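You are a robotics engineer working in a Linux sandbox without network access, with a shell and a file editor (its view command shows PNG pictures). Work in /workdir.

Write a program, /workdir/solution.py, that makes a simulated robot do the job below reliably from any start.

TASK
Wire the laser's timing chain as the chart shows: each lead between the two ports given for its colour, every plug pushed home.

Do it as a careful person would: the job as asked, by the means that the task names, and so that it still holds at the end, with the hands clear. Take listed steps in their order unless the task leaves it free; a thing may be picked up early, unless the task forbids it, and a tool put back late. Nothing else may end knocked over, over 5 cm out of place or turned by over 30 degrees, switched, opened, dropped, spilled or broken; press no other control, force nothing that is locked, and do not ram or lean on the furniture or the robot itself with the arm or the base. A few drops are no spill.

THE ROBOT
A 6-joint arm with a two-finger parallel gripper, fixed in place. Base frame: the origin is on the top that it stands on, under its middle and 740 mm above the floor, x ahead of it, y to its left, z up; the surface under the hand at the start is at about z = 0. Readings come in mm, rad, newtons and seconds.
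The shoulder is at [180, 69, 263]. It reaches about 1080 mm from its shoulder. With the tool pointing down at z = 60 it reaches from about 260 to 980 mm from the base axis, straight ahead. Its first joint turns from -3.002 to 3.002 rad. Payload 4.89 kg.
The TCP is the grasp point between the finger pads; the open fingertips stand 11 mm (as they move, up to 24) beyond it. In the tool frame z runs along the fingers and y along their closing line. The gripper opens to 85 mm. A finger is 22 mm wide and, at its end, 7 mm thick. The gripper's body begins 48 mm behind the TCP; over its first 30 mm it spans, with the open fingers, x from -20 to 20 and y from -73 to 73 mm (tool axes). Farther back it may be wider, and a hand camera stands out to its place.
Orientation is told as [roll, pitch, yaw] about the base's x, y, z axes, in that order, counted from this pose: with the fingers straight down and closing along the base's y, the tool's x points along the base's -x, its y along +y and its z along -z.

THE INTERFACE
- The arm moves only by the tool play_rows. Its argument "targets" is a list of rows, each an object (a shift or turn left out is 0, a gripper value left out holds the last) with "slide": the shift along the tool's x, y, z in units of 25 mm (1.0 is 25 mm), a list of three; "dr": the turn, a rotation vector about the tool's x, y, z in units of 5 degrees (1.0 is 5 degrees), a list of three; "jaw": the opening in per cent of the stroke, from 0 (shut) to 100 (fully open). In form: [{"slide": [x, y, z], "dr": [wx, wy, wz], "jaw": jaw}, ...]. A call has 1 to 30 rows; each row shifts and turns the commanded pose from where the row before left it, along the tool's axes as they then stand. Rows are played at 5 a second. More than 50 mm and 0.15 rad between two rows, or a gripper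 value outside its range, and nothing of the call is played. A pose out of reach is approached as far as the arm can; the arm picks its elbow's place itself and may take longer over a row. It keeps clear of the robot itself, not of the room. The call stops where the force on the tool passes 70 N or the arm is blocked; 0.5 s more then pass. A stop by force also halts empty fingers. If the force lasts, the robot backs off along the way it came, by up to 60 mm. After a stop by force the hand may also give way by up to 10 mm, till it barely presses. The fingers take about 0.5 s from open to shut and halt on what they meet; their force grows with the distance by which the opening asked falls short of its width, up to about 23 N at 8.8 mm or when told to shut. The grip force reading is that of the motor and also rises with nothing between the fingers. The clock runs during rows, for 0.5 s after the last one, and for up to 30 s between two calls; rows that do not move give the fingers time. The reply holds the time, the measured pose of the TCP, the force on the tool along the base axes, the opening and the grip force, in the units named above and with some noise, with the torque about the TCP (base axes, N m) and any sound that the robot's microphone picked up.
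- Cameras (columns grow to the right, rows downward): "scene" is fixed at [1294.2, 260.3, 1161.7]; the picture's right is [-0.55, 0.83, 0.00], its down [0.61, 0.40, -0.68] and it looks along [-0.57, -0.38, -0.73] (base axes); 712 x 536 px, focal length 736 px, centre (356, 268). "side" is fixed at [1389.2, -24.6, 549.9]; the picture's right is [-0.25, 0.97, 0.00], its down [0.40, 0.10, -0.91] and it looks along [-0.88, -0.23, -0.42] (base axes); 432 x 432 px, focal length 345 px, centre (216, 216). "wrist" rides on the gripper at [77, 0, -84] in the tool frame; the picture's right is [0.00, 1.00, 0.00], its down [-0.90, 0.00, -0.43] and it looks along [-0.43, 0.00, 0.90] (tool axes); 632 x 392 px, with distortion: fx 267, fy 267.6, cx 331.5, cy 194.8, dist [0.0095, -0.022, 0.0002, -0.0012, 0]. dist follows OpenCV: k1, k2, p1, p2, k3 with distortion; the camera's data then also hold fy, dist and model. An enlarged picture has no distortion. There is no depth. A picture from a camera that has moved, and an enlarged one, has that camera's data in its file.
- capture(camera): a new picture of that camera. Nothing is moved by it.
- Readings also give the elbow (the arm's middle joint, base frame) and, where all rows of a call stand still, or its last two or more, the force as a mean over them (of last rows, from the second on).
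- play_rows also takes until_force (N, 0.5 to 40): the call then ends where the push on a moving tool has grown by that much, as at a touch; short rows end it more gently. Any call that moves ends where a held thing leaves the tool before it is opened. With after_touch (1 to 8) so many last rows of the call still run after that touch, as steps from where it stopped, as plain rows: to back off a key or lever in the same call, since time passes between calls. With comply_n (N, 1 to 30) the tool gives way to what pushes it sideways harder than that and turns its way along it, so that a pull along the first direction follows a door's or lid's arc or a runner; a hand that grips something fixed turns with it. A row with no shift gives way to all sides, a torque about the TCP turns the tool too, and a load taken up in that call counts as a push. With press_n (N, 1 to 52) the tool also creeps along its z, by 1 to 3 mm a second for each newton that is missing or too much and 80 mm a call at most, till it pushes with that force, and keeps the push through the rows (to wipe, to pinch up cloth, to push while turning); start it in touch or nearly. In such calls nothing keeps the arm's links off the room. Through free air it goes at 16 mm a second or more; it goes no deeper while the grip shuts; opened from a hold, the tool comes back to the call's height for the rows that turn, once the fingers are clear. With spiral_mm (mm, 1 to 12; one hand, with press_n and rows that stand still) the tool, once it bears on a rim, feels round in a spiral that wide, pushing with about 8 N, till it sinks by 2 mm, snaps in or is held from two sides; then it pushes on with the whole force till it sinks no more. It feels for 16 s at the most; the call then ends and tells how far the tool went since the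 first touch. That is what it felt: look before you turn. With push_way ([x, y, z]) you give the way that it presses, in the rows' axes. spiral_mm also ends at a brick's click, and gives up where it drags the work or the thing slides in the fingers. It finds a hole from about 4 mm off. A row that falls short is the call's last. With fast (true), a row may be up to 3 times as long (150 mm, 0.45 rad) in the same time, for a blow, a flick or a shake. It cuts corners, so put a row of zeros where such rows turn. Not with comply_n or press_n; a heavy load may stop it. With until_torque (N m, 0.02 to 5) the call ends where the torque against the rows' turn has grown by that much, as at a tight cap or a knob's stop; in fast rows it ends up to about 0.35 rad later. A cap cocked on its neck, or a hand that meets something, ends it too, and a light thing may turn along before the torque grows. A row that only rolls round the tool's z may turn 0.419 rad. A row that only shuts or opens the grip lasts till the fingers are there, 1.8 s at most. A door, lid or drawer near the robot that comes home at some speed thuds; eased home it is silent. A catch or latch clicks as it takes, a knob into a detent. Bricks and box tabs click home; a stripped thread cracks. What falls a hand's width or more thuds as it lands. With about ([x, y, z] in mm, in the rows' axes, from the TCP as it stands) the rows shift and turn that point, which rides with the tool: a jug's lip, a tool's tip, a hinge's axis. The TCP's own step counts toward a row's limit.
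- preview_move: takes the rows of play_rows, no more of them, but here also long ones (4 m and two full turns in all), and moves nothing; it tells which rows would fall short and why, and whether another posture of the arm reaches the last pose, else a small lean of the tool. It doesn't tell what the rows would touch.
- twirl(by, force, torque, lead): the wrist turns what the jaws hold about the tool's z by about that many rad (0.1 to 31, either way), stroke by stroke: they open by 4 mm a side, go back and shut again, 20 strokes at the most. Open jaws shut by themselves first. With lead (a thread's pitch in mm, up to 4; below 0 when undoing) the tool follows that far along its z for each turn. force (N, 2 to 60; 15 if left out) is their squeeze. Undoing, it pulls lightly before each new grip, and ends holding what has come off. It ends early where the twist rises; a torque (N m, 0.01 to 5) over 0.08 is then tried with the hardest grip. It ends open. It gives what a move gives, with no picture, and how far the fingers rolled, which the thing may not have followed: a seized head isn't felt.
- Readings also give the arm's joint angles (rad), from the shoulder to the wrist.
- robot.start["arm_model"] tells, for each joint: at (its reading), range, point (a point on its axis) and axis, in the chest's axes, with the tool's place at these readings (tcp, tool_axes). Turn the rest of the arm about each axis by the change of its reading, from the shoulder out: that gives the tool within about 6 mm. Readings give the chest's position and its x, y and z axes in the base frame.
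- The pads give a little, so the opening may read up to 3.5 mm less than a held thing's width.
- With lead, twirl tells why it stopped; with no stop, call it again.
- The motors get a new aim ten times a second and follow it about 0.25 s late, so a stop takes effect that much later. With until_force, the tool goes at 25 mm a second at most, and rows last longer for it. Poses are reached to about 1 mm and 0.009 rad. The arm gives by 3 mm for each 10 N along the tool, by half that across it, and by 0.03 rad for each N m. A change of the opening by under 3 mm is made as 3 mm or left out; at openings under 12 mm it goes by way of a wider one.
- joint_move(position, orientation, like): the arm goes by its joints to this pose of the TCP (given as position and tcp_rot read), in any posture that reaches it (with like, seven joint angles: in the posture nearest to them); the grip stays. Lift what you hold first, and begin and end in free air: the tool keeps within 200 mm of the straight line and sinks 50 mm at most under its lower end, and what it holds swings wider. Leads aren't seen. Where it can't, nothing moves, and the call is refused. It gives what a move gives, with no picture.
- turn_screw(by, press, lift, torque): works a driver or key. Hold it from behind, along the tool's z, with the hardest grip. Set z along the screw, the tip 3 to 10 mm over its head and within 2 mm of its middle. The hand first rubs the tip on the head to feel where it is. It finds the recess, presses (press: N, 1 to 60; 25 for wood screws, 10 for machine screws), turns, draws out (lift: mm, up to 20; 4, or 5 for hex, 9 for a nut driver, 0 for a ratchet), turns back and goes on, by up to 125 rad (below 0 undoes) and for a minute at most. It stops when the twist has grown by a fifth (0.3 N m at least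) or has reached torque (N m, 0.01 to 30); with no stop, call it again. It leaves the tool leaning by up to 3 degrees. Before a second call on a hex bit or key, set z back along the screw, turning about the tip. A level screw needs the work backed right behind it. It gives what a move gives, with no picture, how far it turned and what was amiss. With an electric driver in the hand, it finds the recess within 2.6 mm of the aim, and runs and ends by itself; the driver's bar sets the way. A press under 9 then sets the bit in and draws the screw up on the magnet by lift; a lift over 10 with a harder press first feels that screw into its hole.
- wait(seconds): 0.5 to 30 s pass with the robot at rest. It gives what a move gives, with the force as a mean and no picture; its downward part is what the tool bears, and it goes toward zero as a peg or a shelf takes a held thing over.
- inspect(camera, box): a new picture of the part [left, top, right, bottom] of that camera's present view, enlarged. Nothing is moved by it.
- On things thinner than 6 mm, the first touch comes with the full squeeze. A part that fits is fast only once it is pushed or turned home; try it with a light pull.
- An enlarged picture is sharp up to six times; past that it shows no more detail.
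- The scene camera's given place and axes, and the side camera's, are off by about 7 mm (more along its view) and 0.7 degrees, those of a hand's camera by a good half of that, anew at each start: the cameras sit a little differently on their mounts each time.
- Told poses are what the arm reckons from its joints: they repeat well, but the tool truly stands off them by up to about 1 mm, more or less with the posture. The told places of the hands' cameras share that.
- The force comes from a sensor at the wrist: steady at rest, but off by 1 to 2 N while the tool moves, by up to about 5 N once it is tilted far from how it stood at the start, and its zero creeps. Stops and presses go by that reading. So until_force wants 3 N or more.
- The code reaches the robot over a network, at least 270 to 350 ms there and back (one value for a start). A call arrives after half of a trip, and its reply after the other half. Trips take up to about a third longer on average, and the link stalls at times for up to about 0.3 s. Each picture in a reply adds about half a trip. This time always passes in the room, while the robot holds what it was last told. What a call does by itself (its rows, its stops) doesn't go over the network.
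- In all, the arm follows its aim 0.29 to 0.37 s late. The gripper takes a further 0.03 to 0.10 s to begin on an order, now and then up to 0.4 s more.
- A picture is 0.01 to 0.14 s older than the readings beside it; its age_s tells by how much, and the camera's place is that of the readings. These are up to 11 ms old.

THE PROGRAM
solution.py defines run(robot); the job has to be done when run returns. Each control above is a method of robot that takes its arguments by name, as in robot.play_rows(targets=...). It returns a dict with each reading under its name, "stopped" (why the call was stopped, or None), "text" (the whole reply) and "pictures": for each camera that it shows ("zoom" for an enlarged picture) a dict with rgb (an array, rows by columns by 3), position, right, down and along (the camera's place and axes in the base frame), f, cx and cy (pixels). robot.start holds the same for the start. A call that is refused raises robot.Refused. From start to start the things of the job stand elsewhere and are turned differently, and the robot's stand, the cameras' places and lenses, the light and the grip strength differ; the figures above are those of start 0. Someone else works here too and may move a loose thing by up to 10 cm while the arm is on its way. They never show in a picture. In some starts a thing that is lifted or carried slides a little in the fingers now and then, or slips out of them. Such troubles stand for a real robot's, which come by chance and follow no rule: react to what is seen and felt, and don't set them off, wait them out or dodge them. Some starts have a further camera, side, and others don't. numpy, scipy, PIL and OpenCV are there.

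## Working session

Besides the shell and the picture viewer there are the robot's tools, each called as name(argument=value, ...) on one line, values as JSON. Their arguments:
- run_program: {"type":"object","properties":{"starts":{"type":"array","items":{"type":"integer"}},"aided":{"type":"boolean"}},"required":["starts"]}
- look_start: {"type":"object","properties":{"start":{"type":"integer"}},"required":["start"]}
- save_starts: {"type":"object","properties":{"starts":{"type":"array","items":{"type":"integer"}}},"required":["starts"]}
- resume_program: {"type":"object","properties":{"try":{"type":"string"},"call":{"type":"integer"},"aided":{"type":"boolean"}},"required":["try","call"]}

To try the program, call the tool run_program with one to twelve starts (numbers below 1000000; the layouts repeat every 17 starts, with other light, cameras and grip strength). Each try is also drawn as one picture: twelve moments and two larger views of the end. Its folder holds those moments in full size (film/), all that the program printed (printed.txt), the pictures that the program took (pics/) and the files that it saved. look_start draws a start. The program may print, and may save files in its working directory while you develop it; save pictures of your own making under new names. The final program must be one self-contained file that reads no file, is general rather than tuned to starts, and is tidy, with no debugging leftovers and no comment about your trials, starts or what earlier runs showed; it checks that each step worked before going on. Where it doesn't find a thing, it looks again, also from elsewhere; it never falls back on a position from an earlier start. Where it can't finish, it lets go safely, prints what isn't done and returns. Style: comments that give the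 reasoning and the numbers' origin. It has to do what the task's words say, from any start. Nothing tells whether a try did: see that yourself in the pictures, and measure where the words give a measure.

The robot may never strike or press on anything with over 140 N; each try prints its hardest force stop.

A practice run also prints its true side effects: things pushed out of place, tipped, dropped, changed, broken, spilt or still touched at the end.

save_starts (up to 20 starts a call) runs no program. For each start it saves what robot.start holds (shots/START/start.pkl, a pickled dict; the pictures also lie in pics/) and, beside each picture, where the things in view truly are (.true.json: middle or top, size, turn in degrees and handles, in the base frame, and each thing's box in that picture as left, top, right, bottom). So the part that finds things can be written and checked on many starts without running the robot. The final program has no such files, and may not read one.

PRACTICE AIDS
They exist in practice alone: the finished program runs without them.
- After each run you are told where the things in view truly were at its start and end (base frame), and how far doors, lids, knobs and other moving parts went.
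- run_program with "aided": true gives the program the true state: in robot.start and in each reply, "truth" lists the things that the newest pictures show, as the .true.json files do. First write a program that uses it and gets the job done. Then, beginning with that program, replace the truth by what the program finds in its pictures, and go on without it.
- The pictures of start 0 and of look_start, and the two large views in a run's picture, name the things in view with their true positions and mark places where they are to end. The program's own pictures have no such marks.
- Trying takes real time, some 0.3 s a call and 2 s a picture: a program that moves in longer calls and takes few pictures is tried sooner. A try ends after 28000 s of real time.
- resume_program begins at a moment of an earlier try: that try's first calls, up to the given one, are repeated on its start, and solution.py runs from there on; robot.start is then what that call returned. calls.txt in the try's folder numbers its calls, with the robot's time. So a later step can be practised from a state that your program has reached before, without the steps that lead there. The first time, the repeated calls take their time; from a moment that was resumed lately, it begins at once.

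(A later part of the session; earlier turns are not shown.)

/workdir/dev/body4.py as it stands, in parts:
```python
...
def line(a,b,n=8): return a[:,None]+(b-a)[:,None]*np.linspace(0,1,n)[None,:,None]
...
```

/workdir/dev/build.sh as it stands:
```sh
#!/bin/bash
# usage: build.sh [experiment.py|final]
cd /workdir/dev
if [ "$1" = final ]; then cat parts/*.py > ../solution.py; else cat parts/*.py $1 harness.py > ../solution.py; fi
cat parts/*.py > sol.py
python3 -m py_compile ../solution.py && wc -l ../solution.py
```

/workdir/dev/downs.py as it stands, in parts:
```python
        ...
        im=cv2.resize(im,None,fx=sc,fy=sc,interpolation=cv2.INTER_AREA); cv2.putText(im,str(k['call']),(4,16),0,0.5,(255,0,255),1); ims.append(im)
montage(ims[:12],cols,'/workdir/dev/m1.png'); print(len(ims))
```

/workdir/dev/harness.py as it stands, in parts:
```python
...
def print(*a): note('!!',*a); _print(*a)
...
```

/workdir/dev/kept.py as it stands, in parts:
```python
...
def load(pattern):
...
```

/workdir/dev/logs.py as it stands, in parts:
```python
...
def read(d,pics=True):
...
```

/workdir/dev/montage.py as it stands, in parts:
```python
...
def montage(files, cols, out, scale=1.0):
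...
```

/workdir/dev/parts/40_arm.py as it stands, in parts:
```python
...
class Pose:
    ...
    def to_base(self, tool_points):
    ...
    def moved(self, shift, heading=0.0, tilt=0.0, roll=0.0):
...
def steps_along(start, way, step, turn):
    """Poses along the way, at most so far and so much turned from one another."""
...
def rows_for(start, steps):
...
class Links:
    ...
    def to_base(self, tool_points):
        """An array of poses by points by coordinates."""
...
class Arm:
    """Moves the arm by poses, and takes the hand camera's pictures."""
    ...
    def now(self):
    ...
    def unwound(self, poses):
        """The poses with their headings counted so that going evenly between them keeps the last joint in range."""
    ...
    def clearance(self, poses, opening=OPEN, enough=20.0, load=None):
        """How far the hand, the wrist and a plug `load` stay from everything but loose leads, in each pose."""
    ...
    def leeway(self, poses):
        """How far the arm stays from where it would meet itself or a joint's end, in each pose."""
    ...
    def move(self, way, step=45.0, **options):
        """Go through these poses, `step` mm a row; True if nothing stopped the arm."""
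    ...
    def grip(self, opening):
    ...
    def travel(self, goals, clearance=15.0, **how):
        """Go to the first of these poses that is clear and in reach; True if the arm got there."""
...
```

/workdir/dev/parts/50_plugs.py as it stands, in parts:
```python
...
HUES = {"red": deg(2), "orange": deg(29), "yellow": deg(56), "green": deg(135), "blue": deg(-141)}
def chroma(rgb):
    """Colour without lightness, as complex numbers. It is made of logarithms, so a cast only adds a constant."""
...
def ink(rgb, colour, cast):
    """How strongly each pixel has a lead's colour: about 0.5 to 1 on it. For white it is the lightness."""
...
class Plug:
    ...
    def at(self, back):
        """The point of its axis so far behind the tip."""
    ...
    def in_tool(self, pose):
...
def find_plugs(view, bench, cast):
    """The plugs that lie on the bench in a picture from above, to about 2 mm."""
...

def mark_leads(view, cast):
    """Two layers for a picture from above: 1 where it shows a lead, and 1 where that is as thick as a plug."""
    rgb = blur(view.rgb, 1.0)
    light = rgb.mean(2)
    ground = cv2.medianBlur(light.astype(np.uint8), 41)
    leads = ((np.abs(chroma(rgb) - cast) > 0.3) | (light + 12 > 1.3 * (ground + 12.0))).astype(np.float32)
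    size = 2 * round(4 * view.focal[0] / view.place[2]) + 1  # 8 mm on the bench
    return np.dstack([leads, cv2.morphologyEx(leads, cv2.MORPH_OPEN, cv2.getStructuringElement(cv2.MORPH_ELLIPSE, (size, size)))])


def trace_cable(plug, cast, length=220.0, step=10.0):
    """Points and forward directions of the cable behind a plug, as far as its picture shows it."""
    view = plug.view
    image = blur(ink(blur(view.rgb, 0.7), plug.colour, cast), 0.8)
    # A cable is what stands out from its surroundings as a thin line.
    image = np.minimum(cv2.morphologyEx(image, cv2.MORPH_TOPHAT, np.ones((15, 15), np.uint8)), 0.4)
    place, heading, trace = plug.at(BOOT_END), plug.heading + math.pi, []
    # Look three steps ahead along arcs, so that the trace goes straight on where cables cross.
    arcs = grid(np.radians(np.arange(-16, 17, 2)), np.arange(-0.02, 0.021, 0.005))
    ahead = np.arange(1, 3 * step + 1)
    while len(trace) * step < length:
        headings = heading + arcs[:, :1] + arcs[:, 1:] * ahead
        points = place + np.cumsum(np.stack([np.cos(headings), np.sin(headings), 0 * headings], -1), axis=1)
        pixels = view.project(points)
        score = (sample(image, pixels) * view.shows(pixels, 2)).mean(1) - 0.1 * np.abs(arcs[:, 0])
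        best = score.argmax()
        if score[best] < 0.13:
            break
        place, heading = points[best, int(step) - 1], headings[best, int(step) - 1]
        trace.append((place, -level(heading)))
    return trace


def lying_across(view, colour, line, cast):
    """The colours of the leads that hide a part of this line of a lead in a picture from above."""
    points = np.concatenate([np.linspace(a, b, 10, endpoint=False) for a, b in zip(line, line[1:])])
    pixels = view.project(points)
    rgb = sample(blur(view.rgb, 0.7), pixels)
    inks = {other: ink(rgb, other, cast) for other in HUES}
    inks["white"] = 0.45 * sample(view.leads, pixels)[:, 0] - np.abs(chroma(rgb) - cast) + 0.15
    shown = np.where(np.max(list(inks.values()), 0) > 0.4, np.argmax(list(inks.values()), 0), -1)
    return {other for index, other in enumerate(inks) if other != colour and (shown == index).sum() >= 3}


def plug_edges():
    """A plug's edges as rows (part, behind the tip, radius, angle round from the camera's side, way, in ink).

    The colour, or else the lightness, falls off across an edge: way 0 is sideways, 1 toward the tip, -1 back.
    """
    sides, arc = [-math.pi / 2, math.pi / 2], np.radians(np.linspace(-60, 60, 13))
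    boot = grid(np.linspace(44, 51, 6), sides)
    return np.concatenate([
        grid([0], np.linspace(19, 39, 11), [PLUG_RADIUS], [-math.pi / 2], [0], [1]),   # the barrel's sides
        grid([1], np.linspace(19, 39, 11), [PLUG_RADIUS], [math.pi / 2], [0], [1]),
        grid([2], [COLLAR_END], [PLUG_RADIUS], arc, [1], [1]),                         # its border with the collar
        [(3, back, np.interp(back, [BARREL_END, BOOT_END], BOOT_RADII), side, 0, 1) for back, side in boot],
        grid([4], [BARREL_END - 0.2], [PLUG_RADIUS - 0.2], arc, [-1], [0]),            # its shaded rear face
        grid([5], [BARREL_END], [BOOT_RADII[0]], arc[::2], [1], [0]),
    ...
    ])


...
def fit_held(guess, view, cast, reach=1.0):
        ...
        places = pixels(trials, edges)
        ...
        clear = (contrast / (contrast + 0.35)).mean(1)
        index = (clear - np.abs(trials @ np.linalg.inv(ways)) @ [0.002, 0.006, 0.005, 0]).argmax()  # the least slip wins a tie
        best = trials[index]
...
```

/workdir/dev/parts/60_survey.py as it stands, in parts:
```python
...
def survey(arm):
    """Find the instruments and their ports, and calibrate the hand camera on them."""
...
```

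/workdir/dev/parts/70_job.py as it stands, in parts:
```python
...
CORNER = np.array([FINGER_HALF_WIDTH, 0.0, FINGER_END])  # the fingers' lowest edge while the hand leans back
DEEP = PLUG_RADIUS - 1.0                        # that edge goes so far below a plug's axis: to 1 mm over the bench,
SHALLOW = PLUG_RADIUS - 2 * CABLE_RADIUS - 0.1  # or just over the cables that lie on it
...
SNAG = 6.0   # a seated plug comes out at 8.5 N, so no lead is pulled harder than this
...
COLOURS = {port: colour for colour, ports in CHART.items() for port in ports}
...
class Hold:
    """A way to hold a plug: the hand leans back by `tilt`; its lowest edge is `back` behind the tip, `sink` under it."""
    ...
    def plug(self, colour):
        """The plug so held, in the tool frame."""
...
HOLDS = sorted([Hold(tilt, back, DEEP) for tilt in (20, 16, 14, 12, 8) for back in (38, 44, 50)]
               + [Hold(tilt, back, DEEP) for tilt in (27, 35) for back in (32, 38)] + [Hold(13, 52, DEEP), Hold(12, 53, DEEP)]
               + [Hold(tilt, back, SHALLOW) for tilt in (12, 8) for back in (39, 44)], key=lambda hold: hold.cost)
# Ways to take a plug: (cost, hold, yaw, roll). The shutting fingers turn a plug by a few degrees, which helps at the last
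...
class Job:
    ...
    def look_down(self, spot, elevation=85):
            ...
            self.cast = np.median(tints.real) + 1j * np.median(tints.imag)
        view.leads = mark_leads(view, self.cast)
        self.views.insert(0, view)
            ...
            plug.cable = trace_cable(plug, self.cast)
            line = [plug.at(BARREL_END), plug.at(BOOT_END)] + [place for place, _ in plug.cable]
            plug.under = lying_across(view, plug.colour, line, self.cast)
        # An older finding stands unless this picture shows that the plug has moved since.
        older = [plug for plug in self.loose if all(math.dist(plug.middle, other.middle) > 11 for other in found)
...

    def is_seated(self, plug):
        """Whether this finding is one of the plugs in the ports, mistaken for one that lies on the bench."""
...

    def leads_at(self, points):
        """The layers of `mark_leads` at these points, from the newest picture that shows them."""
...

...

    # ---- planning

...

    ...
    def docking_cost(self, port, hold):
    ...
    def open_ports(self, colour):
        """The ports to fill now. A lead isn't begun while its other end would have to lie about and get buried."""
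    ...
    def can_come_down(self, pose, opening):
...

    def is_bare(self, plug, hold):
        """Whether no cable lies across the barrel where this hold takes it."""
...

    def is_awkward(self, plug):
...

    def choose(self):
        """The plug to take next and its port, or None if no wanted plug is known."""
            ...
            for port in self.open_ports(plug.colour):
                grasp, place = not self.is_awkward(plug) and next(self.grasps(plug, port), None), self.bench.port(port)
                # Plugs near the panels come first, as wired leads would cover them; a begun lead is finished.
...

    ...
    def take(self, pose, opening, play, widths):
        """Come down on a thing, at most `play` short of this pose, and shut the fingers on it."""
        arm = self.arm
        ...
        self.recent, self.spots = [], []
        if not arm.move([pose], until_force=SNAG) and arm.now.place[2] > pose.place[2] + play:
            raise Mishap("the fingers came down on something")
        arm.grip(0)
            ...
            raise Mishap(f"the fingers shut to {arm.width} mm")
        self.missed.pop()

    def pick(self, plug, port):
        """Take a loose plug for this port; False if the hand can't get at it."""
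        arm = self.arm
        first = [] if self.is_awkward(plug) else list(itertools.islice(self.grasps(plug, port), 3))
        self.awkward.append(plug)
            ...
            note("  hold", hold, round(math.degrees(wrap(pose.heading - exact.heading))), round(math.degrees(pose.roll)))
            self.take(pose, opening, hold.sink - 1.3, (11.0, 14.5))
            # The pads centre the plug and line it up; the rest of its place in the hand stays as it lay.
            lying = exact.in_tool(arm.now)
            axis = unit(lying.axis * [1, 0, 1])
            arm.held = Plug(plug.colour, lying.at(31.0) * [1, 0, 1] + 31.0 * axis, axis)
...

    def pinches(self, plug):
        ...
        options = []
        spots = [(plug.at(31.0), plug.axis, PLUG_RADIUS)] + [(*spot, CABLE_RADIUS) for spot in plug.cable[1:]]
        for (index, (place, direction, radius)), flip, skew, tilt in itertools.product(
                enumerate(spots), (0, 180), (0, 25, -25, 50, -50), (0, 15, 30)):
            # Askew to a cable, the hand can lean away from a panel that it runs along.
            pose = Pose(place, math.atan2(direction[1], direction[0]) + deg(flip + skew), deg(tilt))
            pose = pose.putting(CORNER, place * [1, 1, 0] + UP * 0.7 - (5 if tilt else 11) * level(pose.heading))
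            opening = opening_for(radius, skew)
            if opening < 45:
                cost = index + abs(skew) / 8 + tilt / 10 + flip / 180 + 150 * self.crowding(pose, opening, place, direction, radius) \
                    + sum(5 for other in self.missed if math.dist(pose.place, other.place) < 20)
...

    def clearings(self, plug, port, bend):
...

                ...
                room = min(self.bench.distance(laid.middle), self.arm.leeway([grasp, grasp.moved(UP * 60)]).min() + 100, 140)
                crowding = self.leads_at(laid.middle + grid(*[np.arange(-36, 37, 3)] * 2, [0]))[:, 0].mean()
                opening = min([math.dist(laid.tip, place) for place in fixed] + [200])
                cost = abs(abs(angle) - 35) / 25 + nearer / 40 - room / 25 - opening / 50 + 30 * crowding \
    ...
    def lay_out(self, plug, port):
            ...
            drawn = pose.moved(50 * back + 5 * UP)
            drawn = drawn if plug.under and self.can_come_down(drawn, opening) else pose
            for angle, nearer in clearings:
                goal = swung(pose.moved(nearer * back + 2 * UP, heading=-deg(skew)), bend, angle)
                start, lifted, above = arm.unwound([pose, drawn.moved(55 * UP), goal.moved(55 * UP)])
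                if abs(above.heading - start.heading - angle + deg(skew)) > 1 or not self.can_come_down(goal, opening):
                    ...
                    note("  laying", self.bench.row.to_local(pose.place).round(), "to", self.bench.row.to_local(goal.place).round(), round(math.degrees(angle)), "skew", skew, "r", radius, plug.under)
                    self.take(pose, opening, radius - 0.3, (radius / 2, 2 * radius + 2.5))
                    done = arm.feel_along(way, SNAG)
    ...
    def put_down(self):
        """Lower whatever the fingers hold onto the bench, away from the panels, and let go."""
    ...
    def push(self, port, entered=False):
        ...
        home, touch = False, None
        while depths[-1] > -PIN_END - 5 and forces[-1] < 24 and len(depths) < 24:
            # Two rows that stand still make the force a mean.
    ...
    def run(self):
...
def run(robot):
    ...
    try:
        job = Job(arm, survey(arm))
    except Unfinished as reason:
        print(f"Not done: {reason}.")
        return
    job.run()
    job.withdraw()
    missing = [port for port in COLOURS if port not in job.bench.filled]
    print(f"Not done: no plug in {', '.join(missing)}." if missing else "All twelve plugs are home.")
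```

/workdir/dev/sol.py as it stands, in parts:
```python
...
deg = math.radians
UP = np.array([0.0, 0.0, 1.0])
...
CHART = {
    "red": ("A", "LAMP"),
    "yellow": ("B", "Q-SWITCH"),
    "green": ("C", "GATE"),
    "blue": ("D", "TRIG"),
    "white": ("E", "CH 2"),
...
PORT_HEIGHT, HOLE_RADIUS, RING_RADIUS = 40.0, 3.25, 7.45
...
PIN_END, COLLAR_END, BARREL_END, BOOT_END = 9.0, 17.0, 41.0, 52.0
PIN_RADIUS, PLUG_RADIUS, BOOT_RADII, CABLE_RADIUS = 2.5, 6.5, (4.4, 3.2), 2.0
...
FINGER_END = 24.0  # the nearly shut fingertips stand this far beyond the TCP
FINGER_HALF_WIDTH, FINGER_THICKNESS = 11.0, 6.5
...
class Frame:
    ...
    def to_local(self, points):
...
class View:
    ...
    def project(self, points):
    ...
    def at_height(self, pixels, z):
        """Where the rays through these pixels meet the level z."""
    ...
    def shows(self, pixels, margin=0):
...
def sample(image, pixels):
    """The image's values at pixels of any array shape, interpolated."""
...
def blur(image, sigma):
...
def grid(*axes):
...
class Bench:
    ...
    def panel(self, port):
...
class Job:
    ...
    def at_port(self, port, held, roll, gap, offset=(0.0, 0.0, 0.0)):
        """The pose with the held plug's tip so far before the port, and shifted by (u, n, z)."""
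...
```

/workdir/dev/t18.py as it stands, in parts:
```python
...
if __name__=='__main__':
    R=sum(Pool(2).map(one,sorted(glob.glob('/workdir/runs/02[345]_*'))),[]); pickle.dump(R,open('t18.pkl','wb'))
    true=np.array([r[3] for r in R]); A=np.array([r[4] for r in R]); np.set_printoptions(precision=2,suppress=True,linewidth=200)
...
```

```bash
cd /workdir/dev; cp -r parts old/parts_v3; python3 - <<'EOF'
def edit(p,pairs):
    s=open(p).read()
    for a,b in pairs:
        if isinstance(a,tuple):
            i=s.index(a[0]); j=s.index(a[1],i); s=s[:i]+b+s[j:]
        else:
            assert s.count(a)==1,(s.count(a),a); s=s.replace(a,b)
    open(p,'w').write(s)
open('ed.py','w').write('''def edit(p,pairs):
    s=open(p).read()
    for a,b in pairs:
        if isinstance(a,tuple):
            i=s.index(a[0]); j=s.index(a[1],i); s=s[:i]+b+s[j:]
        else:
            assert s.count(a)==1,(s.count(a),a); s=s.replace(a,b)
    open(p,'w').write(s)
''')
edit('parts/50_plugs.py',[
(('def mark_leads','def trace_cable'),'''def mark_leads(view, cast, wired):
    """Masks for a picture from above: each lead, "any" of them, the "wired" ones, and what is as "thick" as a plug."""
    rgb = blur(view.rgb, 1.0)
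    light, tint = rgb.mean(2), np.abs(chroma(rgb) - cast)
    ground = cv2.medianBlur(light.astype(np.uint8), 41)
    leads = ((tint > 0.3) | (light + 12 > 1.3 * (ground + 12.0))).astype(np.uint8)
    size = 2 * round(4 * view.focal[0] / view.place[2]) + 1  # 8 mm on the bench
    masks = {colour: ink(rgb, colour, cast) > 0.4 for colour in HUES} | {"white": leads & (tint < 0.2), "any": leads}
    masks["wired"] = np.any([masks[colour] for colour in wired] + [0 * leads], 0)
    masks["thick"] = cv2.morphologyEx(leads, cv2.MORPH_OPEN, cv2.getStructuringElement(cv2.MORPH_ELLIPSE, (size, size)))
    return {name: mask.astype(np.uint8) for name, mask in masks.items()}


'''),
(('def lying_across','def plug_edges'),'''def lying_across(plug, line):
    """The colours of the leads that hide a part of this line along a plug or its cable, in the plug's picture."""
    points = np.concatenate([np.linspace(a, b, round(math.dist(a, b))) for a, b in zip(line, line[1:])])
    pixels = plug.view.project(points)
    return {colour for colour in CHART if colour != plug.colour and sample(plug.view.leads[colour], pixels).sum() >= 3}


'''),
('[0.002, 0.006, 0.005, 0]','[0.002, 0.012, 0.005, 0]'),
])
edit('parts/70_job.py',[
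("               + [Hold(tilt, back, DEEP) for tilt in (27, 35) for back in (32, 38)] + [Hold(13, 52, DEEP), Hold(12, 53, DEEP)]\n",
 "               + [Hold(tilt, back, DEEP) for tilt, back in ((27, 32), (27, 38), (13, 52), (12, 53))]\n"),
("view.leads = mark_leads(view, self.cast)","view.leads = mark_leads(view, self.cast, {COLOURS[port] for port in self.bench.filled})"),
("""            line = [plug.at(BARREL_END), plug.at(BOOT_END)] + [place for place, _ in plug.cable]
            plug.under = lying_across(view, plug.colour, line, self.cast)
""","""            plug.under = lying_across(plug, [plug.at(COLLAR_END + 2), plug.at(BOOT_END)] + [place for place, _ in plug.cable])
"""),
(('    def leads_at','    # ---- planning'),'''    def view_of(self, points):
        """The newest picture from above that shows all these points, or None."""
        return next((view for view in self.views if view.shows(view.project(points)).all()), None)

    def clutter(self, place):
        """The share of the bench round this place that leads cover."""
        points = place + grid(*[np.arange(-36, 37, 3)] * 2, [0])
        view = self.view_of(points)
        return sample(view.leads["any"], view.project(points)).mean() if view else 0.02

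    def crowding(self, pose, opening, place, direction, radius):
        """How much of the room under and between the fingers is taken by other things than this round one, 0 to 1."""
        reach = opening / 2 + FINGER_THICKNESS
        # The pads' ends, and their backs as far as these can't just shoulder a plug aside.
        points = pose.to_base(np.concatenate([grid(np.arange(-11, 14, 2), np.linspace(1 - reach, reach - 1, 27), [FINGER_END]),
                                              grid(np.arange(-7, 8, 2), [-reach - 3, -reach - 1, reach + 1, reach + 3], [17])]))
        view = self.view_of(points)
        if view is None:
            return 0.01
        # (mask, the height at which to look, how high such a thing gets): a wired lead may hang in the air.
        layers = [("any", radius, 2 * CABLE_RADIUS - 0.7), ("thick", radius, 2 * PLUG_RADIUS - 1.5)]
        layers += [("wired", height, height + 5) for height in (10, 25, PORT_HEIGHT)]
        taken = []
        for mask, height, top in layers:
            pixels = view.project(points * [1, 1, 0] + height * UP)
            beside = np.abs((view.at_height(pixels, radius) - place) @ np.cross(UP, direction)) > radius + 2
            taken.append(sample(view.leads[mask], pixels) * beside * (points[:, 2] < top))
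        return np.any(taken, 0).mean()

'''),
("""            if self.crowding(pose, opening, tip, plug.axis, PLUG_RADIUS) < 0.03 and self.docking_cost(port, hold) < math.inf \\
                    and self.can_come_down(pose, opening) and (hold.sink == DEEP or self.is_bare(plug, hold)):
""","""            covered = plug.view and lying_across(plug, plug.at(np.array([max(hold.back - 24, COLLAR_END + 2), hold.back + 2])))
            if not covered and self.crowding(pose, opening, tip, plug.axis, PLUG_RADIUS) < 0.018 \\
                    and self.docking_cost(port, hold) < math.inf and self.can_come_down(pose, opening):
"""),
(('    def is_bare','    def choose'),'''    def setbacks(self, plug):
        """How often this plug couldn't be taken as it lies."""
        return sum(other.colour == plug.colour and math.dist(other.tip, plug.tip) < 6 for other in self.awkward)

    def burying(self, colour):
        """How many other plugs this lead would arch over when it is wired; those close to a panel count double."""
        ports = self.open_ports(colour)
        places = np.reshape([self.bench.panel(port).to_local(other.middle) - self.bench.panel(port).to_local(self.bench.port(port))
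                             for port in ports for other in self.loose if other.colour != colour], (-1, 3))
        return sum(((np.abs(places[:, 0]) < 45) & (places[:, 1] < n)).sum() for n in (70, 130))

'''),
("not self.is_awkward(plug) and next(","not self.setbacks(plug) and next("),
("""                    + 250 * covered - 700 * any(other in self.bench.filled for other in CHART[plug.colour]) \\
                    + 60 * max(self.failures[plug.colour] - 2, 0)
""","""                    - 900 * any(other in self.bench.filled for other in CHART[plug.colour]) + 250 * covered \\
                    + 110 * self.burying(plug.colour) + 60 * (self.setbacks(plug) + max(self.failures[plug.colour] - 2, 0))
"""),
("first = [] if self.is_awkward(plug) else","first = [] if self.setbacks(plug) else"),
('''        """Come down on a thing, at most `play` short of this pose, and shut the fingers on it."""''',
 '''        """Come down on a thing, at most `play` short of this pose, and shut the fingers on it; returns where."""'''),
("""        if not arm.move([pose], until_force=SNAG) and arm.now.place[2] > pose.place[2] + play:
""","""        pressing = not arm.move([pose], until_force=SNAG)
        if pressing and arm.now.place[2] > pose.place[2] + play:
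"""),
("""        self.missed.pop()
""","""        self.missed.pop()
        pose = arm.now
        if pressing:  # or else the end of that pressure would be felt as a pull on the lead
            arm.move([pose.moved(4 * UP)])
        return pose
"""),
("""            self.take(pose, opening, hold.sink - 1.3, (11.0, 14.5))
            # The pads centre the plug and line it up; the rest of its place in the hand stays as it lay.
            lying = exact.in_tool(arm.now)
""","""            # The pads centre the plug and line it up; the rest of its place in the hand stays as it lay.
            lying = exact.in_tool(self.take(pose, opening, hold.sink - 1.3, (11.0, 14.5)))
"""),
("""        spots = [(plug.at(31.0), plug.axis, PLUG_RADIUS)] + [(*spot, CABLE_RADIUS) for spot in plug.cable[1:]]
        for (index, (place, direction, radius)), flip, skew, tilt in itertools.product(
""","""        spots = [(plug.at(31.0), plug.axis, PLUG_RADIUS, PLUG_RADIUS - sink) for sink in (DEEP, SHALLOW)]
        spots += [(*spot, CABLE_RADIUS, 0.7) for spot in plug.cable[1:]]
        for (index, (place, direction, radius, height)), flip, skew, tilt in itertools.product(
"""),
("place * [1, 1, 0] + UP * 0.7 - (5 if tilt else 11)","place * [1, 1, 0] + UP * height - (5 if tilt else 11)"),
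("150 * self.crowding(","250 * self.crowding("),
("""                crowding = self.leads_at(laid.middle + grid(*[np.arange(-36, 37, 3)] * 2, [0]))[:, 0].mean()
""",""),
("30 * crowding \\","30 * self.clutter(laid.middle) \\"),
("""            drawn = drawn if plug.under and self.can_come_down(drawn, opening) else pose
""","""            drawn = drawn if plug.under and self.can_come_down(drawn, opening) else pose.moved(15 * UP)
"""),
("drawn.moved(55 * UP), goal.moved(55 * UP)])","drawn.moved(45 * UP), goal.moved(55 * UP)])"),
("self.take(pose, opening, radius - 0.3, (radius / 2, 2 * radius + 2.5))","self.take(pose, opening, radius + 0.4 - pose.to_base(CORNER)[2], (radius / 2, 2 * radius + 2.5))"),
("while depths[-1] > -PIN_END - 5 and forces[-1] < 24 and len(depths) < 24:","while depths[-1] > (touch or 0) - 11 and forces[-1] < 28 and len(depths) < 28:"),
("""        job = Job(arm, survey(arm))
    except Unfinished as reason:
        print(f"Not done: {reason}.")
        return
    job.run()
""","""        job = Job(arm, survey(arm))
    except Unfinished as reason:
        print(f"Not done: no lead is wired, as {reason}.")
        return
    try:
        job.run()
    except robot.Refused as refusal:
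        print(f"The robot refused a step: {refusal}")
        job.put_down()
"""),
])
EOF
./build.sh empty.py
cat > t21.py <<'EOF'
"""false 'covered' on the kept top views"""
from kept import *
from montage import montage
ims=[]; n=0
for k in load('02[345]_*'):
    if k['tag']!='down': continue
    v=k['view']; k['bench'].filled=v.filled
    if k['call']%3: continue
    v.leads=mark_leads(v,k['cast'],{COLOURS[p] for p in v.filled})
    job=Job(None,k['bench'])
    for p in find_plugs(v,k['bench'],k['cast']):
        if p.score<0.7 or job.is_seated(p): continue
        n+=1; c=lying_across(p,p.at(np.array([19.,40])))
        if c:
            x,y=v.project(p.middle).round().astype(int); im=cv2.copyMakeBorder(v.rgb[...,::-1],60,60,60,60,0)[y:y+120,x:x+120].copy()
            cv2.putText(im,p.colour[0]+'<'+''.join(x[0] for x in c),(2,12),0,0.45,(255,0,255),1); ims.append(im)
print(n,len(ims)); montage(ims[:60],12,'/workdir/dev/m1.png')
EOF
python3 t21.py
```

```text
1822 ../solution.py
333 4
```

View /workdir/dev/m1.png

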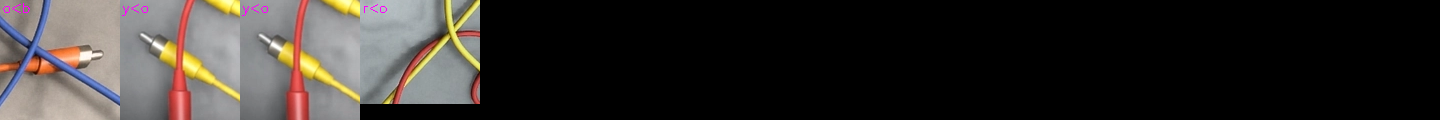

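```bash
cd /workdir/dev; cat > exp_l7.py <<'EOF'

import re
def run(robot):
    arm = Arm(robot); bench = survey(arm); job = Job(arm, bench); arm.grip(13)
    port='TRIG'; print(bench.port(port), math.degrees(bench.panel(port).turn))
    held=Hold(20,38,DEEP).plug('red')
    start=job.at_port(port,held,deg(-50),20,(170,40,60))
    print(arm.travel([start],5))
    for tilt in (4,8,12,16,20,24,28):
        line=''
        for roll in (-35,-45,-50,-55,-60,-65,-70,-75):
            held=Hold(tilt,38,DEEP).plug('red')
            gaps=np.arange(-30,20,0.5); ps=[job.at_port(port,held,deg(roll),g) for g in gaps]
            c=arm.clearance(ps,14); l=arm.leeway(ps)
            lo=gaps[np.argmax(c>=0)]; hi=gaps[::-1][np.argmax(l[::-1]>=0)]
            way=arm.unwound([job.at_port(port,held,deg(roll),-30,(120,0,0)),job.at_port(port,held,deg(roll),-30)])
            steps=steps_along(arm.now,way,60,0.3)+arm.unwound([job.at_port(port,held,deg(roll),20)])
            t=robot.preview_move(targets=rows_for(arm.now,steps))['text']
            m=re.search(r'row (\d+): ([^;]*); short by ([\d.]+) mm',t)
            real='all' if not m else ('%.0f'%(20-float(m[3])) if int(m[1])==len(steps) else 'r%d'%(int(m[1])-len(steps)))
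            line+='%-16s'%('%.0f..%.0f|%s'%(lo,hi,real))
        print('%3d'%tilt,line)
EOF
./build.sh exp_l7.py
```

```text
1843 ../solution.py
```

run_program(starts=[7], aided=true)

```text
start 7: the program ran to its end; ended at 66 s after 85 calls; force stops 0; side effects: none; picture: runs/026_start7/film.png
truly, at the start (base frame, mm): green lead middle [838.0, -11.0, 3.0]; green plug middle [681.0, 18.0, 7.0], turned -82.0 degrees; green plug middle [679.0, -25.0, 7.0], turned 77.0 degrees; white lead middle [245.0, -24.0, 3.0]; white plug middle [386.0, 59.0, 7.0], turned -79.0 degrees; white plug middle [396.0, 17.0, 7.0], turned 107.0 degrees; red lead middle [622.0, -248.0, 3.0]; red plug middle [468.0, -211.0, 7.0], turned 78.0 degrees; red plug middle [459.0, -253.0, 7.0], turned 34.0 degrees; orange lead middle [317.0, -2.0, 4.0]; orange plug middle [471.0, -51.0, 6.0], turned -113.0 degrees; orange plug middle [449.0, -89.0, 7.0], turned -112.0 degrees; yellow lead middle [815.0, -228.0, 3.0]; yellow plug middle [658.0, -193.0, 7.0], turned -53.0 degrees; yellow plug middle [656.0, -246.0, 7.0], turned 114.0 degrees; blue lead middle [236.0, -205.0, 3.0]
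truly, at the end (base frame, mm): green lead middle [838.0, -11.0, 3.0]; green plug middle [681.0, 18.0, 7.0], turned -82.0 degrees; green plug middle [679.0, -25.0, 7.0], turned 77.0 degrees; white lead middle [245.0, -24.0, 3.0]; white plug middle [386.0, 59.0, 7.0], turned -79.0 degrees; white plug middle [396.0, 17.0, 7.0], turned 107.0 degrees; red lead middle [622.0, -248.0, 3.0]; red plug middle [468.0, -211.0, 7.0], turned 78.0 degrees; red plug middle [459.0, -253.0, 7.0], turned 34.0 degrees; orange lead middle [317.0, -2.0, 4.0]; orange plug middle [471.0, -51.0, 6.0], turned -113.0 degrees; orange plug middle [449.0, -89.0, 7.0], turned -112.0 degrees; yellow lead middle [815.0, -228.0, 3.0]; yellow plug middle [658.0, -193.0, 7.0], turned -53.0 degrees; yellow plug middle [656.0, -246.0, 7.0], turned 114.0 degrees; blue lead middle [236.0, -205.0, 3.0]
[  96.46 -260.64   38.94] -11.414067913474529
True
  4 19..2|-1        19..4|0         19..6|1         19..6|2         19..5|4         19..4|4         -30..6|5        -30..8|6        
  8 11..-4|-7       11..-0|-5       11..1|-3        11..0|-3        11..0|-2        11..0|0         -30..0|1        -30..3|3        
 12 3..-8|-11       3..-6|-11       3..-4|-10       3..-4|-8        3..-5|-7        3..-5|-5        -30..-4|-2      -30..-2|0       
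 16 -5..-14|-18     -5..-10|-16     -5..-9|-16      -5..-10|-14     -5..-10|-11     -5..-10|-10     -30..-10|-8     -30..-7|-5      
 20 -14..20|r-1     -14..-16|-24    -14..-14|-23    -14..-15|-20    -14..-15|-18    -14..-16|-15    -30..-15|-14    -30..-12|-10    
 24 -18..20|r-1     -18..-27|-30    -18..-20|-29    -18..-20|-26    -18..-20|-24    -18..-20|-21    -30..-20|-19    -30..-18|-16    
 28 -18..20|r-1     -18..20|r-1     -18..20|r-1     -18..-26|r-1    -18..-26|-30    -18..-26|-27    -30..-26|-25    -30..-24|-22    
real 31 s, cpu 8 s
```

```bash
cd /workdir; ls shots/7 shots/7/pics; python3 - <<'EOF'
import json,glob
names=set()
for f in glob.glob('shots/*/pics/*.true.json'):
    d=json.load(open(f)); T=d if isinstance(d,list) else d.get('things',d)
    for t in T:
        if t['name'] not in names and 'lead' not in t['name'] and 'plug' not in t['name']: print(f,t)
        names.add(t['name'])
print(names)
EOF
```

```text
shots/7:
pics
start.pkl

shots/7/pics:
000_scene.json
000_scene.png
000_scene.true.json
000_side.json
000_side.png
000_side.true.json
000_wrist.json
000_wrist.png
000_wrist.true.json
{'white lead', 'red plug', 'orange lead', 'blue lead', 'yellow lead', 'green lead', 'yellow plug', 'orange plug', 'white plug', 'red lead', 'green plug'}
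```

```bash
cd /workdir/dev; ./build.sh empty.py
```

```text
1822 ../solution.py
```

run_program(starts=[174,172,176,181,173,185,180,178], aided=true)

```text
start 174: the program ran to its end; ended at 1089 s after 550 calls; force stops 0; side effects: none; picture: runs/027_start174/film.png
truly, at the start (base frame, mm): green lead middle [505.0, -556.0, 3.0]; green plug middle [432.0, -413.0, 7.0], turned -135.0 degrees; green plug middle [397.0, -438.0, 7.0], turned 24.0 degrees; white lead middle [198.0, -111.0, 3.0]; white plug middle [288.0, -243.0, 7.0], turned 36.0 degrees; white plug middle [250.0, -262.0, 7.0], turned -162.0 degrees; red lead middle [297.0, -598.0, 3.0]; red plug middle [241.0, -444.0, 6.0], turned 26.0 degrees; red plug middle [205.0, -471.0, 6.0], turned 26.0 degrees; orange lead middle [111.0, -240.0, 3.0]; orange plug middle [232.0, -345.0, 7.0], turned 50.0 degrees; orange plug middle [199.0, -374.0, 7.0], turned -148.0 degrees; yellow lead middle [325.0, -775.0, 3.0]; yellow plug middle [309.0, -615.0, 7.0], turned 7.0 degrees; yellow plug middle [266.0, -626.0, 7.0], turned -133.0 degrees; blue lead middle [-44.0, -316.0, 3.0]
truly, at the end (base frame, mm): green lead middle [242.0, -516.0, 16.0]; green plug middle [59.0, -466.0, 39.0], turned 123.0 degrees; green plug middle [183.0, -589.0, 39.0], turned -18.0 degrees; white lead middle [30.0, -338.0, 18.0]; white plug middle [-94.0, -313.0, 40.0], turned -44.0 degrees; white plug middle [118.0, -525.0, 40.0], turned 135.0 degrees; red lead middle [345.0, -665.0, 14.0]; red plug middle [373.0, -780.0, 40.0], turned 133.0 degrees; red plug middle [245.0, -653.0, 39.0], turned 122.0 degrees; orange lead middle [84.0, -280.0, 15.0]; orange plug middle [-55.0, -353.0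, 40.0], turned -46.0 degrees; orange plug middle [16.0, -423.0, 39.0], turned -33.0 degrees; yellow lead middle [309.0, -703.0, 9.0]; yellow plug middle [330.0, -738.0, 40.0], turned -41.0 degrees; yellow plug middle [214.0, -621.0, 40.0], turned 135.0 degrees; blue lead middle [3.0, -376.0, 31.0]
red lead to LAMP: the lead is caught
yellow lead to B: neither the plug nor its cable can be reached
yellow lead to B: neither the plug nor its cable can be reached
yellow lead to B: the lead is caught
All twelve plugs are home.
real 812 s, cpu 102 s

start 172: the program ran to its end; ended at 783 s after 433 calls; force stops 0; side effects: none; picture: runs/027_start172/film.png
truly, at the start (base frame, mm): green lead middle [699.0, 75.0, 3.0]; green plug middle [556.0, 2.0, 7.0], turned -45.0 degrees; green plug middle [581.0, -33.0, 7.0], turned 114.0 degrees; white lead middle [254.0, -31.0, 3.0]; white plug middle [414.0, -33.0, 7.0], turned 90.0 degrees; white plug middle [407.0, -76.0, 7.0], turned -108.0 degrees; red lead middle [648.0, -178.0, 3.0]; red plug middle [490.0, -152.0, 7.0], turned -82.0 degrees; red plug middle [489.0, -195.0, 7.0], turned 78.0 degrees; orange lead middle [167.0, -181.0, 3.0]; orange plug middle [320.0, -132.0, 7.0], turned 109.0 degrees; orange plug middle [327.0, -175.0, 7.0], turned -89.0 degrees; yellow lead middle [726.0, -287.0, 3.0]; yellow plug middle [576.0, -256.0, 7.0], turned -103.0 degrees; yellow plug middle [563.0, -297.0, 7.0], turned 69.0 degrees; blue lead middle [192.0, -314.0, 3.0]
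truly, at the end (base frame, mm): green lead middle [411.0, -187.0, 15.0]; green plug middle [320.0, -338.0, 40.0], turned 154.0 degrees; green plug middle [495.0, -338.0, 40.0], turned 15.0 degrees; white lead middle [256.0, -224.0, 19.0]; white plug middle [105.0, -338.0, 39.0], turned 13.0 degrees; white plug middle [405.0, -338.0, 40.0], turned 174.0 degrees; red lead middle [670.0, -198.0, 16.0]; red plug middle [765.0, -338.0, 39.0], turned 128.0 degrees; red plug middle [585.0, -338.0, 40.0], turned 93.0 degrees; orange lead middle [206.0, -189.0, 14.0]; orange plug middle [160.0, -338.0, 39.0], turned 9.0 degrees; orange plug middle [260.0, -338.0, 40.0], turned 170.0 degrees; yellow lead middle [636.0, -204.0, 15.0]; yellow plug middle [705.0, -338.0, 40.0], turned 12.0 degrees; yellow plug middle [540.0, -338.0, 39.0], turned 4.0 degrees; blue lead middle [249.0, -257.0, 17.0]
All twelve plugs are home.
real 539 s, cpu 52 s

start 176: the program ran to its end; ended at 908 s after 455 calls; force stops 0; side effects: none; picture: runs/027_start176/film.png
truly, at the start (base frame, mm): green lead middle [694.0, -33.0, 3.0]; green plug middle [536.0, -63.0, 7.0], turned -62.0 degrees; green plug middle [550.0, -103.0, 7.0], turned 98.0 degrees; white lead middle [318.0, -193.0, 3.0]; white plug middle [473.0, -145.0, 7.0], turned 108.0 degrees; white plug middle [476.0, -188.0, 7.0], turned -86.0 degrees; red lead middle [774.0, -193.0, 3.0]; red plug middle [616.0, -171.0, 7.0], turned -80.0 degrees; red plug middle [615.0, -214.0, 7.0], turned 79.0 degrees; orange lead middle [235.0, -254.0, 3.0]; orange plug middle [382.0, -191.0, 7.0], turned 106.0 degrees; orange plug middle [394.0, -234.0, 7.0], turned -88.0 degrees; yellow lead middle [699.0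, -356.0, 3.0]; yellow plug middle [560.0, -276.0, 7.0], turned -102.0 degrees; yellow plug middle [544.0, -315.0, 7.0], turned 57.0 degrees; blue lead middle [185.0, -364.0, 3.0]
truly, at the end (base frame, mm): green lead middle [461.0, -237.0, 15.0]; green plug middle [370.0, -388.0, 40.0], turned 177.0 degrees; green plug middle [545.0, -388.0, 40.0], turned 169.0 degrees; white lead middle [307.0, -273.0, 19.0]; white plug middle [155.0, -388.0, 40.0], turned 8.0 degrees; white plug middle [455.0, -388.0, 40.0], turned 35.0 degrees; red lead middle [727.0, -249.0, 18.0]; red plug middle [815.0, -388.0, 40.0], turned 179.0 degrees; red plug middle [635.0, -388.0, 40.0], turned 65.0 degrees; orange lead middle [251.0, -239.0, 14.0]; orange plug middle [210.0, -388.0, 40.0], turned 3.0 degrees; orange plug middle [310.0, -388.0, 40.0], turned 15.0 degrees; yellow lead middle [684.0, -252.0, 14.0]; yellow plug middle [755.0, -388.0, 40.0], turned 172.0 degrees; yellow plug middle [590.0, -388.0, 40.0], turned 38.0 degrees; blue lead middle [292.0, -363.0, 14.0]
blue lead to TRIG: the fingers shut to 18.4 mm
orange lead to CH 1: the plug has slid out of line in the fingers
All twelve plugs are home.
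real 602 s, cpu 55 s

start 181: the program ran to its end; ended at 1086 s after 523 calls; force stops 0; side effects: none; picture: runs/027_start181/film.png
truly, at the start (base frame, mm): green lead middle [738.0, -145.0, 3.0]; green plug middle [583.0, -186.0, 7.0], turned -57.0 degrees; green plug middle [600.0, -225.0, 7.0], turned 102.0 degrees; white lead middle [272.0, -164.0, 3.0]; white plug middle [430.0, -191.0, 7.0], turned 81.0 degrees; white plug middle [417.0, -232.0, 7.0], turned -117.0 degrees; red lead middle [583.0, -402.0, 3.0]; red plug middle [434.0, -343.0, 7.0], turned -94.0 degrees; red plug middle [424.0, -384.0, 7.0], turned 66.0 degrees; orange lead middle [171.0, -200.0, 3.0]; orange plug middle [326.0, -241.0, 7.0], turned 76.0 degrees; orange plug middle [309.0, -281.0, 7.0], turned -122.0 degrees; yellow lead middle [798.0, -366.0, 3.0]; yellow plug middle [638.0, -363.0, 7.0], turned -73.0 degrees; yellow plug middle [642.0, -405.0, 7.0], turned 86.0 degrees; blue lead middle [171.0, -328.0, 3.0]
truly, at the end (base frame, mm): green lead middle [409.0, -287.0, 15.0]; green plug middle [320.0, -438.0, 40.0], turned 177.0 degrees; green plug middle [495.0, -438.0, 40.0], turned 165.0 degrees; white lead middle [230.0, -367.0, 30.0]; white plug middle [104.0, -415.0, 40.0], turned 179.0 degrees; white plug middle [405.0, -438.0, 40.0], turned -180.0 degrees; red lead middle [715.0, -401.0, 14.0]; red plug middle [765.0, -438.0, 40.0], turned 175.0 degrees; red plug middle [585.0, -438.0, 40.0], turned 4.0 degrees; orange lead middle [182.0, -288.0, 15.0]; orange plug middle [159.0, -415.0, 40.0], turned 167.0 degrees; orange plug middle [260.0, -438.0, 40.0], turned 170.0 degrees; yellow lead middle [619.0, -298.0, 20.0];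 yellow plug middle [705.0, -438.0, 40.0], turned 8.0 degrees; yellow plug middle [540.0, -438.0, 40.0], turned 180.0 degrees; blue lead middle [254.0, -311.0, 18.0]
blue lead to TRIG: the lead is caught
white lead to E: the fingers came down on something
orange lead to MONITOR: the lead is caught
white lead to E: the fingers came down on something
All twelve plugs are home.
real 786 s, cpu 106 s

start 173: the program ran to its end; ended at 872 s after 459 calls; force stops 0; side effects: none; picture: runs/027_start173/film.png
truly, at the start (base frame, mm): green lead middle [815.0, -238.0, 4.0]; green plug middle [672.0, -173.0, 6.0], turned 82.0 degrees; green plug middle [655.0, -211.0, 7.0], turned 115.0 degrees; white lead middle [232.0, -221.0, 3.0]; white plug middle [361.0, -119.0, 7.0], turned 98.0 degrees; white plug middle [377.0, -163.0, 7.0], turned -44.0 degrees; red lead middle [782.0, -227.0, 4.0]; red plug middle [623.0, -255.0, 6.0], turned 105.0 degrees; red plug middle [637.0, -293.0, 6.0], turned 109.0 degrees; orange lead middle [268.0, -179.0, 4.0]; orange plug middle [424.0, -218.0, 7.0], turned 70.0 degrees; orange plug middle [408.0, -258.0, 7.0], turned 75.0 degrees; yellow lead middle [697.0, -332.0, 3.0]; yellow plug middle [539.0, -303.0, 7.0], turned -56.0 degrees; yellow plug middle [558.0, -341.0, 7.0], turned 111.0 degrees; blue lead middle [270.0, -402.0, 3.0]
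truly, at the end (base frame, mm): green lead middle [459.0, -287.0, 14.0]; green plug middle [370.0, -438.0, 40.0], turned 151.0 degrees; green plug middle [545.0, -438.0, 40.0], turned 177.0 degrees; white lead middle [309.0, -310.0, 22.0]; white plug middle [152.0, -411.0, 40.0], turned -2.0 degrees; white plug middle [455.0, -438.0, 40.0], turned 179.0 degrees; red lead middle [733.0, -308.0, 15.0]; red plug middle [815.0, -438.0, 40.0], turned -14.0 degrees; red plug middle [635.0, -438.0, 40.0], turned 26.0 degrees; orange lead middle [259.0, -282.0, 17.0]; orange plug middle [207.0, -414.0, 40.0], turned -3.0 degrees; orange plug middle [310.0, -438.0, 40.0], turned 8.0 degrees; yellow lead middle [753.0, -391.0, 15.0]; yellow plug middle [755.0, -438.0, 40.0], turned 14.0 degrees; yellow plug middle [590.0, -438.0, 40.0], turned 18.0 degrees; blue lead middle [302.0, -339.0, 21.0]
white lead to E: the fingers came down on something
All twelve plugs are home.
real 629 s, cpu 47 s

start 185: the program ran to its end; ended at 827 s after 428 calls; force stops 0; side effects: none; picture: runs/027_start185/film.png
truly, at the start (base frame, mm): green lead middle [808.0, -109.0, 3.0]; green plug middle [648.0, -106.0, 7.0], turned -73.0 degrees; green plug middle [653.0, -149.0, 7.0], turned 86.0 degrees; white lead middle [327.0, -195.0, 3.0]; white plug middle [438.0, -78.0, 7.0], turned 142.0 degrees; white plug middle [463.0, -114.0, 7.0], turned -93.0 degrees; red lead middle [617.0, -251.0, 3.0]; red plug middle [474.0, -256.0, 7.0], turned -102.0 degrees; red plug middle [462.0, -297.0, 7.0], turned 67.0 degrees; orange lead middle [316.0, -154.0, 4.0]; orange plug middle [475.0, -173.0, 7.0], turned -72.0 degrees; orange plug middle [458.0, -236.0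, 7.0], turned 75.0 degrees; yellow lead middle [710.0, -276.0, 3.0]; yellow plug middle [550.0, -290.0, 7.0], turned -73.0 degrees; yellow plug middle [560.0, -332.0, 7.0], turned 92.0 degrees; blue lead middle [225.0, -315.0, 3.0]
truly, at the end (base frame, mm): green lead middle [541.0, -280.0, 25.0]; green plug middle [370.0, -388.0, 40.0], turned -179.0 degrees; green plug middle [545.0, -388.0, 40.0], turned 179.0 degrees; white lead middle [297.0, -289.0, 24.0]; white plug middle [155.0, -388.0, 40.0], turned -1.0 degrees; white plug middle [455.0, -388.0, 40.0], turned 1.0 degrees; red lead middle [667.0, -265.0, 22.0]; red plug middle [813.0, -369.0, 40.0], turned -172.0 degrees; red plug middle [635.0, -388.0, 40.0], turned 169.0 degrees; orange lead middle [251.0, -239.0, 15.0]; orange plug middle [210.0, -388.0, 40.0], turned 16.0 degrees; orange plug middle [310.0, -388.0, 40.0], turned 174.0 degrees; yellow lead middle [637.0, -248.0, 16.0]; yellow plug middle [754.0, -378.0, 40.0], turned 14.0 degrees; yellow plug middle [590.0, -388.0, 40.0], turned 54.0 degrees; blue lead middle [282.0, -343.0, 18.0]
red lead to LAMP: the fingers came down on something
All twelve plugs are home.
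real 572 s, cpu 41 s

start 180: the program ran to its end; ended at 954 s after 467 calls; force stops 0; side effects: none; picture: runs/027_start180/film.png
truly, at the start (base frame, mm): green lead middle [822.0, -247.0, 3.0]; green plug middle [691.0, -154.0, 7.0], turned -71.0 degrees; green plug middle [671.0, -192.0, 7.0], turned 16.0 degrees; white lead middle [221.0, -223.0, 3.0]; white plug middle [359.0, -143.0, 7.0], turned 121.0 degrees; white plug middle [376.0, -183.0, 7.0], turned -77.0 degrees; red lead middle [806.0, -351.0, 3.0]; red plug middle [651.0, -313.0, 7.0], turned 63.0 degrees; red plug middle [646.0, -357.0, 6.0], turned -95.0 degrees; orange lead middle [306.0, -329.0, 3.0]; orange plug middle [450.0, -259.0, 7.0], turned -172.0 degrees; orange plug middle [463.0, -300.0, 7.0], turned 109.0 degrees; yellow lead middle [730.0, -342.0, 5.0]; yellow plug middle [576.0, -373.0, 7.0], turned 98.0 degrees; yellow plug middle [590.0, -413.0, 7.0], turned 106.0 degrees; blue lead middle [208.0, -456.0, 3.0]
truly, at the end (base frame, mm): green lead middle [462.0, -301.0, 20.0]; green plug middle [370.0, -438.0, 40.0], turned 178.0 degrees; green plug middle [545.0, -438.0, 40.0], turned 173.0 degrees; white lead middle [282.0, -349.0, 28.0]; white plug middle [155.0, -438.0, 39.0], turned 79.0 degrees; white plug middle [455.0, -438.0, 40.0], turned 3.0 degrees; red lead middle [798.0, -359.0, 23.0]; red plug middle [822.0, -423.0, 40.0], turned 173.0 degrees; red plug middle [635.0, -438.0, 40.0], turned 179.0 degrees; orange lead middle [215.0, -294.0, 18.0]; orange plug middle [310.0, -438.0, 40.0], turned 175.0 degrees; orange plug middle [210.0, -438.0, 40.0], turned 22.0 degrees; yellow lead middle [759.0, -342.0, 27.0]; yellow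 plug middle [762.0, -422.0, 40.0], turned 37.0 degrees; yellow plug middle [591.0, -438.0, 39.0], turned 3.0 degrees; blue lead middle [277.0, -415.0, 12.0]
orange lead to CH 1: the lead is caught
orange lead to CH 1: the lead is caught
orange lead to CH 1: the lead is caught
All twelve plugs are home.
real 698 s, cpu 77 s

start 178: the program ran to its end; ended at 877 s after 460 calls; force stops 0; side effects: none; picture: runs/027_start178/film.png
truly, at the start (base frame, mm): green lead middle [591.0, -154.0, 3.0]; green plug middle [451.0, -231.0, 7.0], turned -43.0 degrees; green plug middle [477.0, -266.0, 7.0], turned 116.0 degrees; white lead middle [243.0, -65.0, 3.0]; white plug middle [395.0, -115.0, 7.0], turned 67.0 degrees; white plug middle [380.0, -149.0, 7.0], turned -152.0 degrees; red lead middle [810.0, -188.0, 3.0]; red plug middle [652.0, -213.0, 7.0], turned 140.0 degrees; red plug middle [664.0, -254.0, 7.0], turned 114.0 degrees; orange lead middle [355.0, -51.0, 3.0]; orange plug middle [503.0, -114.0, 7.0], turned 108.0 degrees; orange plug middle [481.0, -151.0, 7.0], turned 71.0 degrees; yellow lead middle [730.0, -201.0, 3.0]; yellow plug middle [590.0, -277.0, 6.0], turned 127.0 degrees; yellow plug middle [614.0, -312.0, 6.0], turned 129.0 degrees; blue lead middle [220.0, -288.0, 3.0]
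truly, at the end (base frame, mm): green lead middle [461.0, -237.0, 14.0]; green plug middle [370.0, -388.0, 40.0], turned 38.0 degrees; green plug middle [545.0, -388.0, 40.0], turned 150.0 degrees; white lead middle [311.0, -266.0, 18.0]; white plug middle [156.0, -372.0, 40.0], turned 151.0 degrees; white plug middle [455.0, -388.0, 40.0], turned 3.0 degrees; red lead middle [786.0, -313.0, 14.0]; red plug middle [818.0, -372.0, 39.0], turned 86.0 degrees; red plug middle [635.0, -388.0, 40.0], turned 27.0 degrees; orange lead middle [248.0, -235.0, 15.0]; orange plug middle [211.0, -375.0, 40.0], turned 0.0 degrees; orange plug middle [310.0, -388.0, 40.0], turned 10.0 degrees; yellow lead middle [719.0, -276.0, 17.0]; yellow plug middle [757.0, -373.0, 40.0], turned 176.0 degrees; yellow plug middle [590.0, -388.0, 40.0], turned 174.0 degrees; blue lead middle [281.0, -309.0, 19.0]
All twelve plugs are home.
real 642 s, cpu 67 s
```

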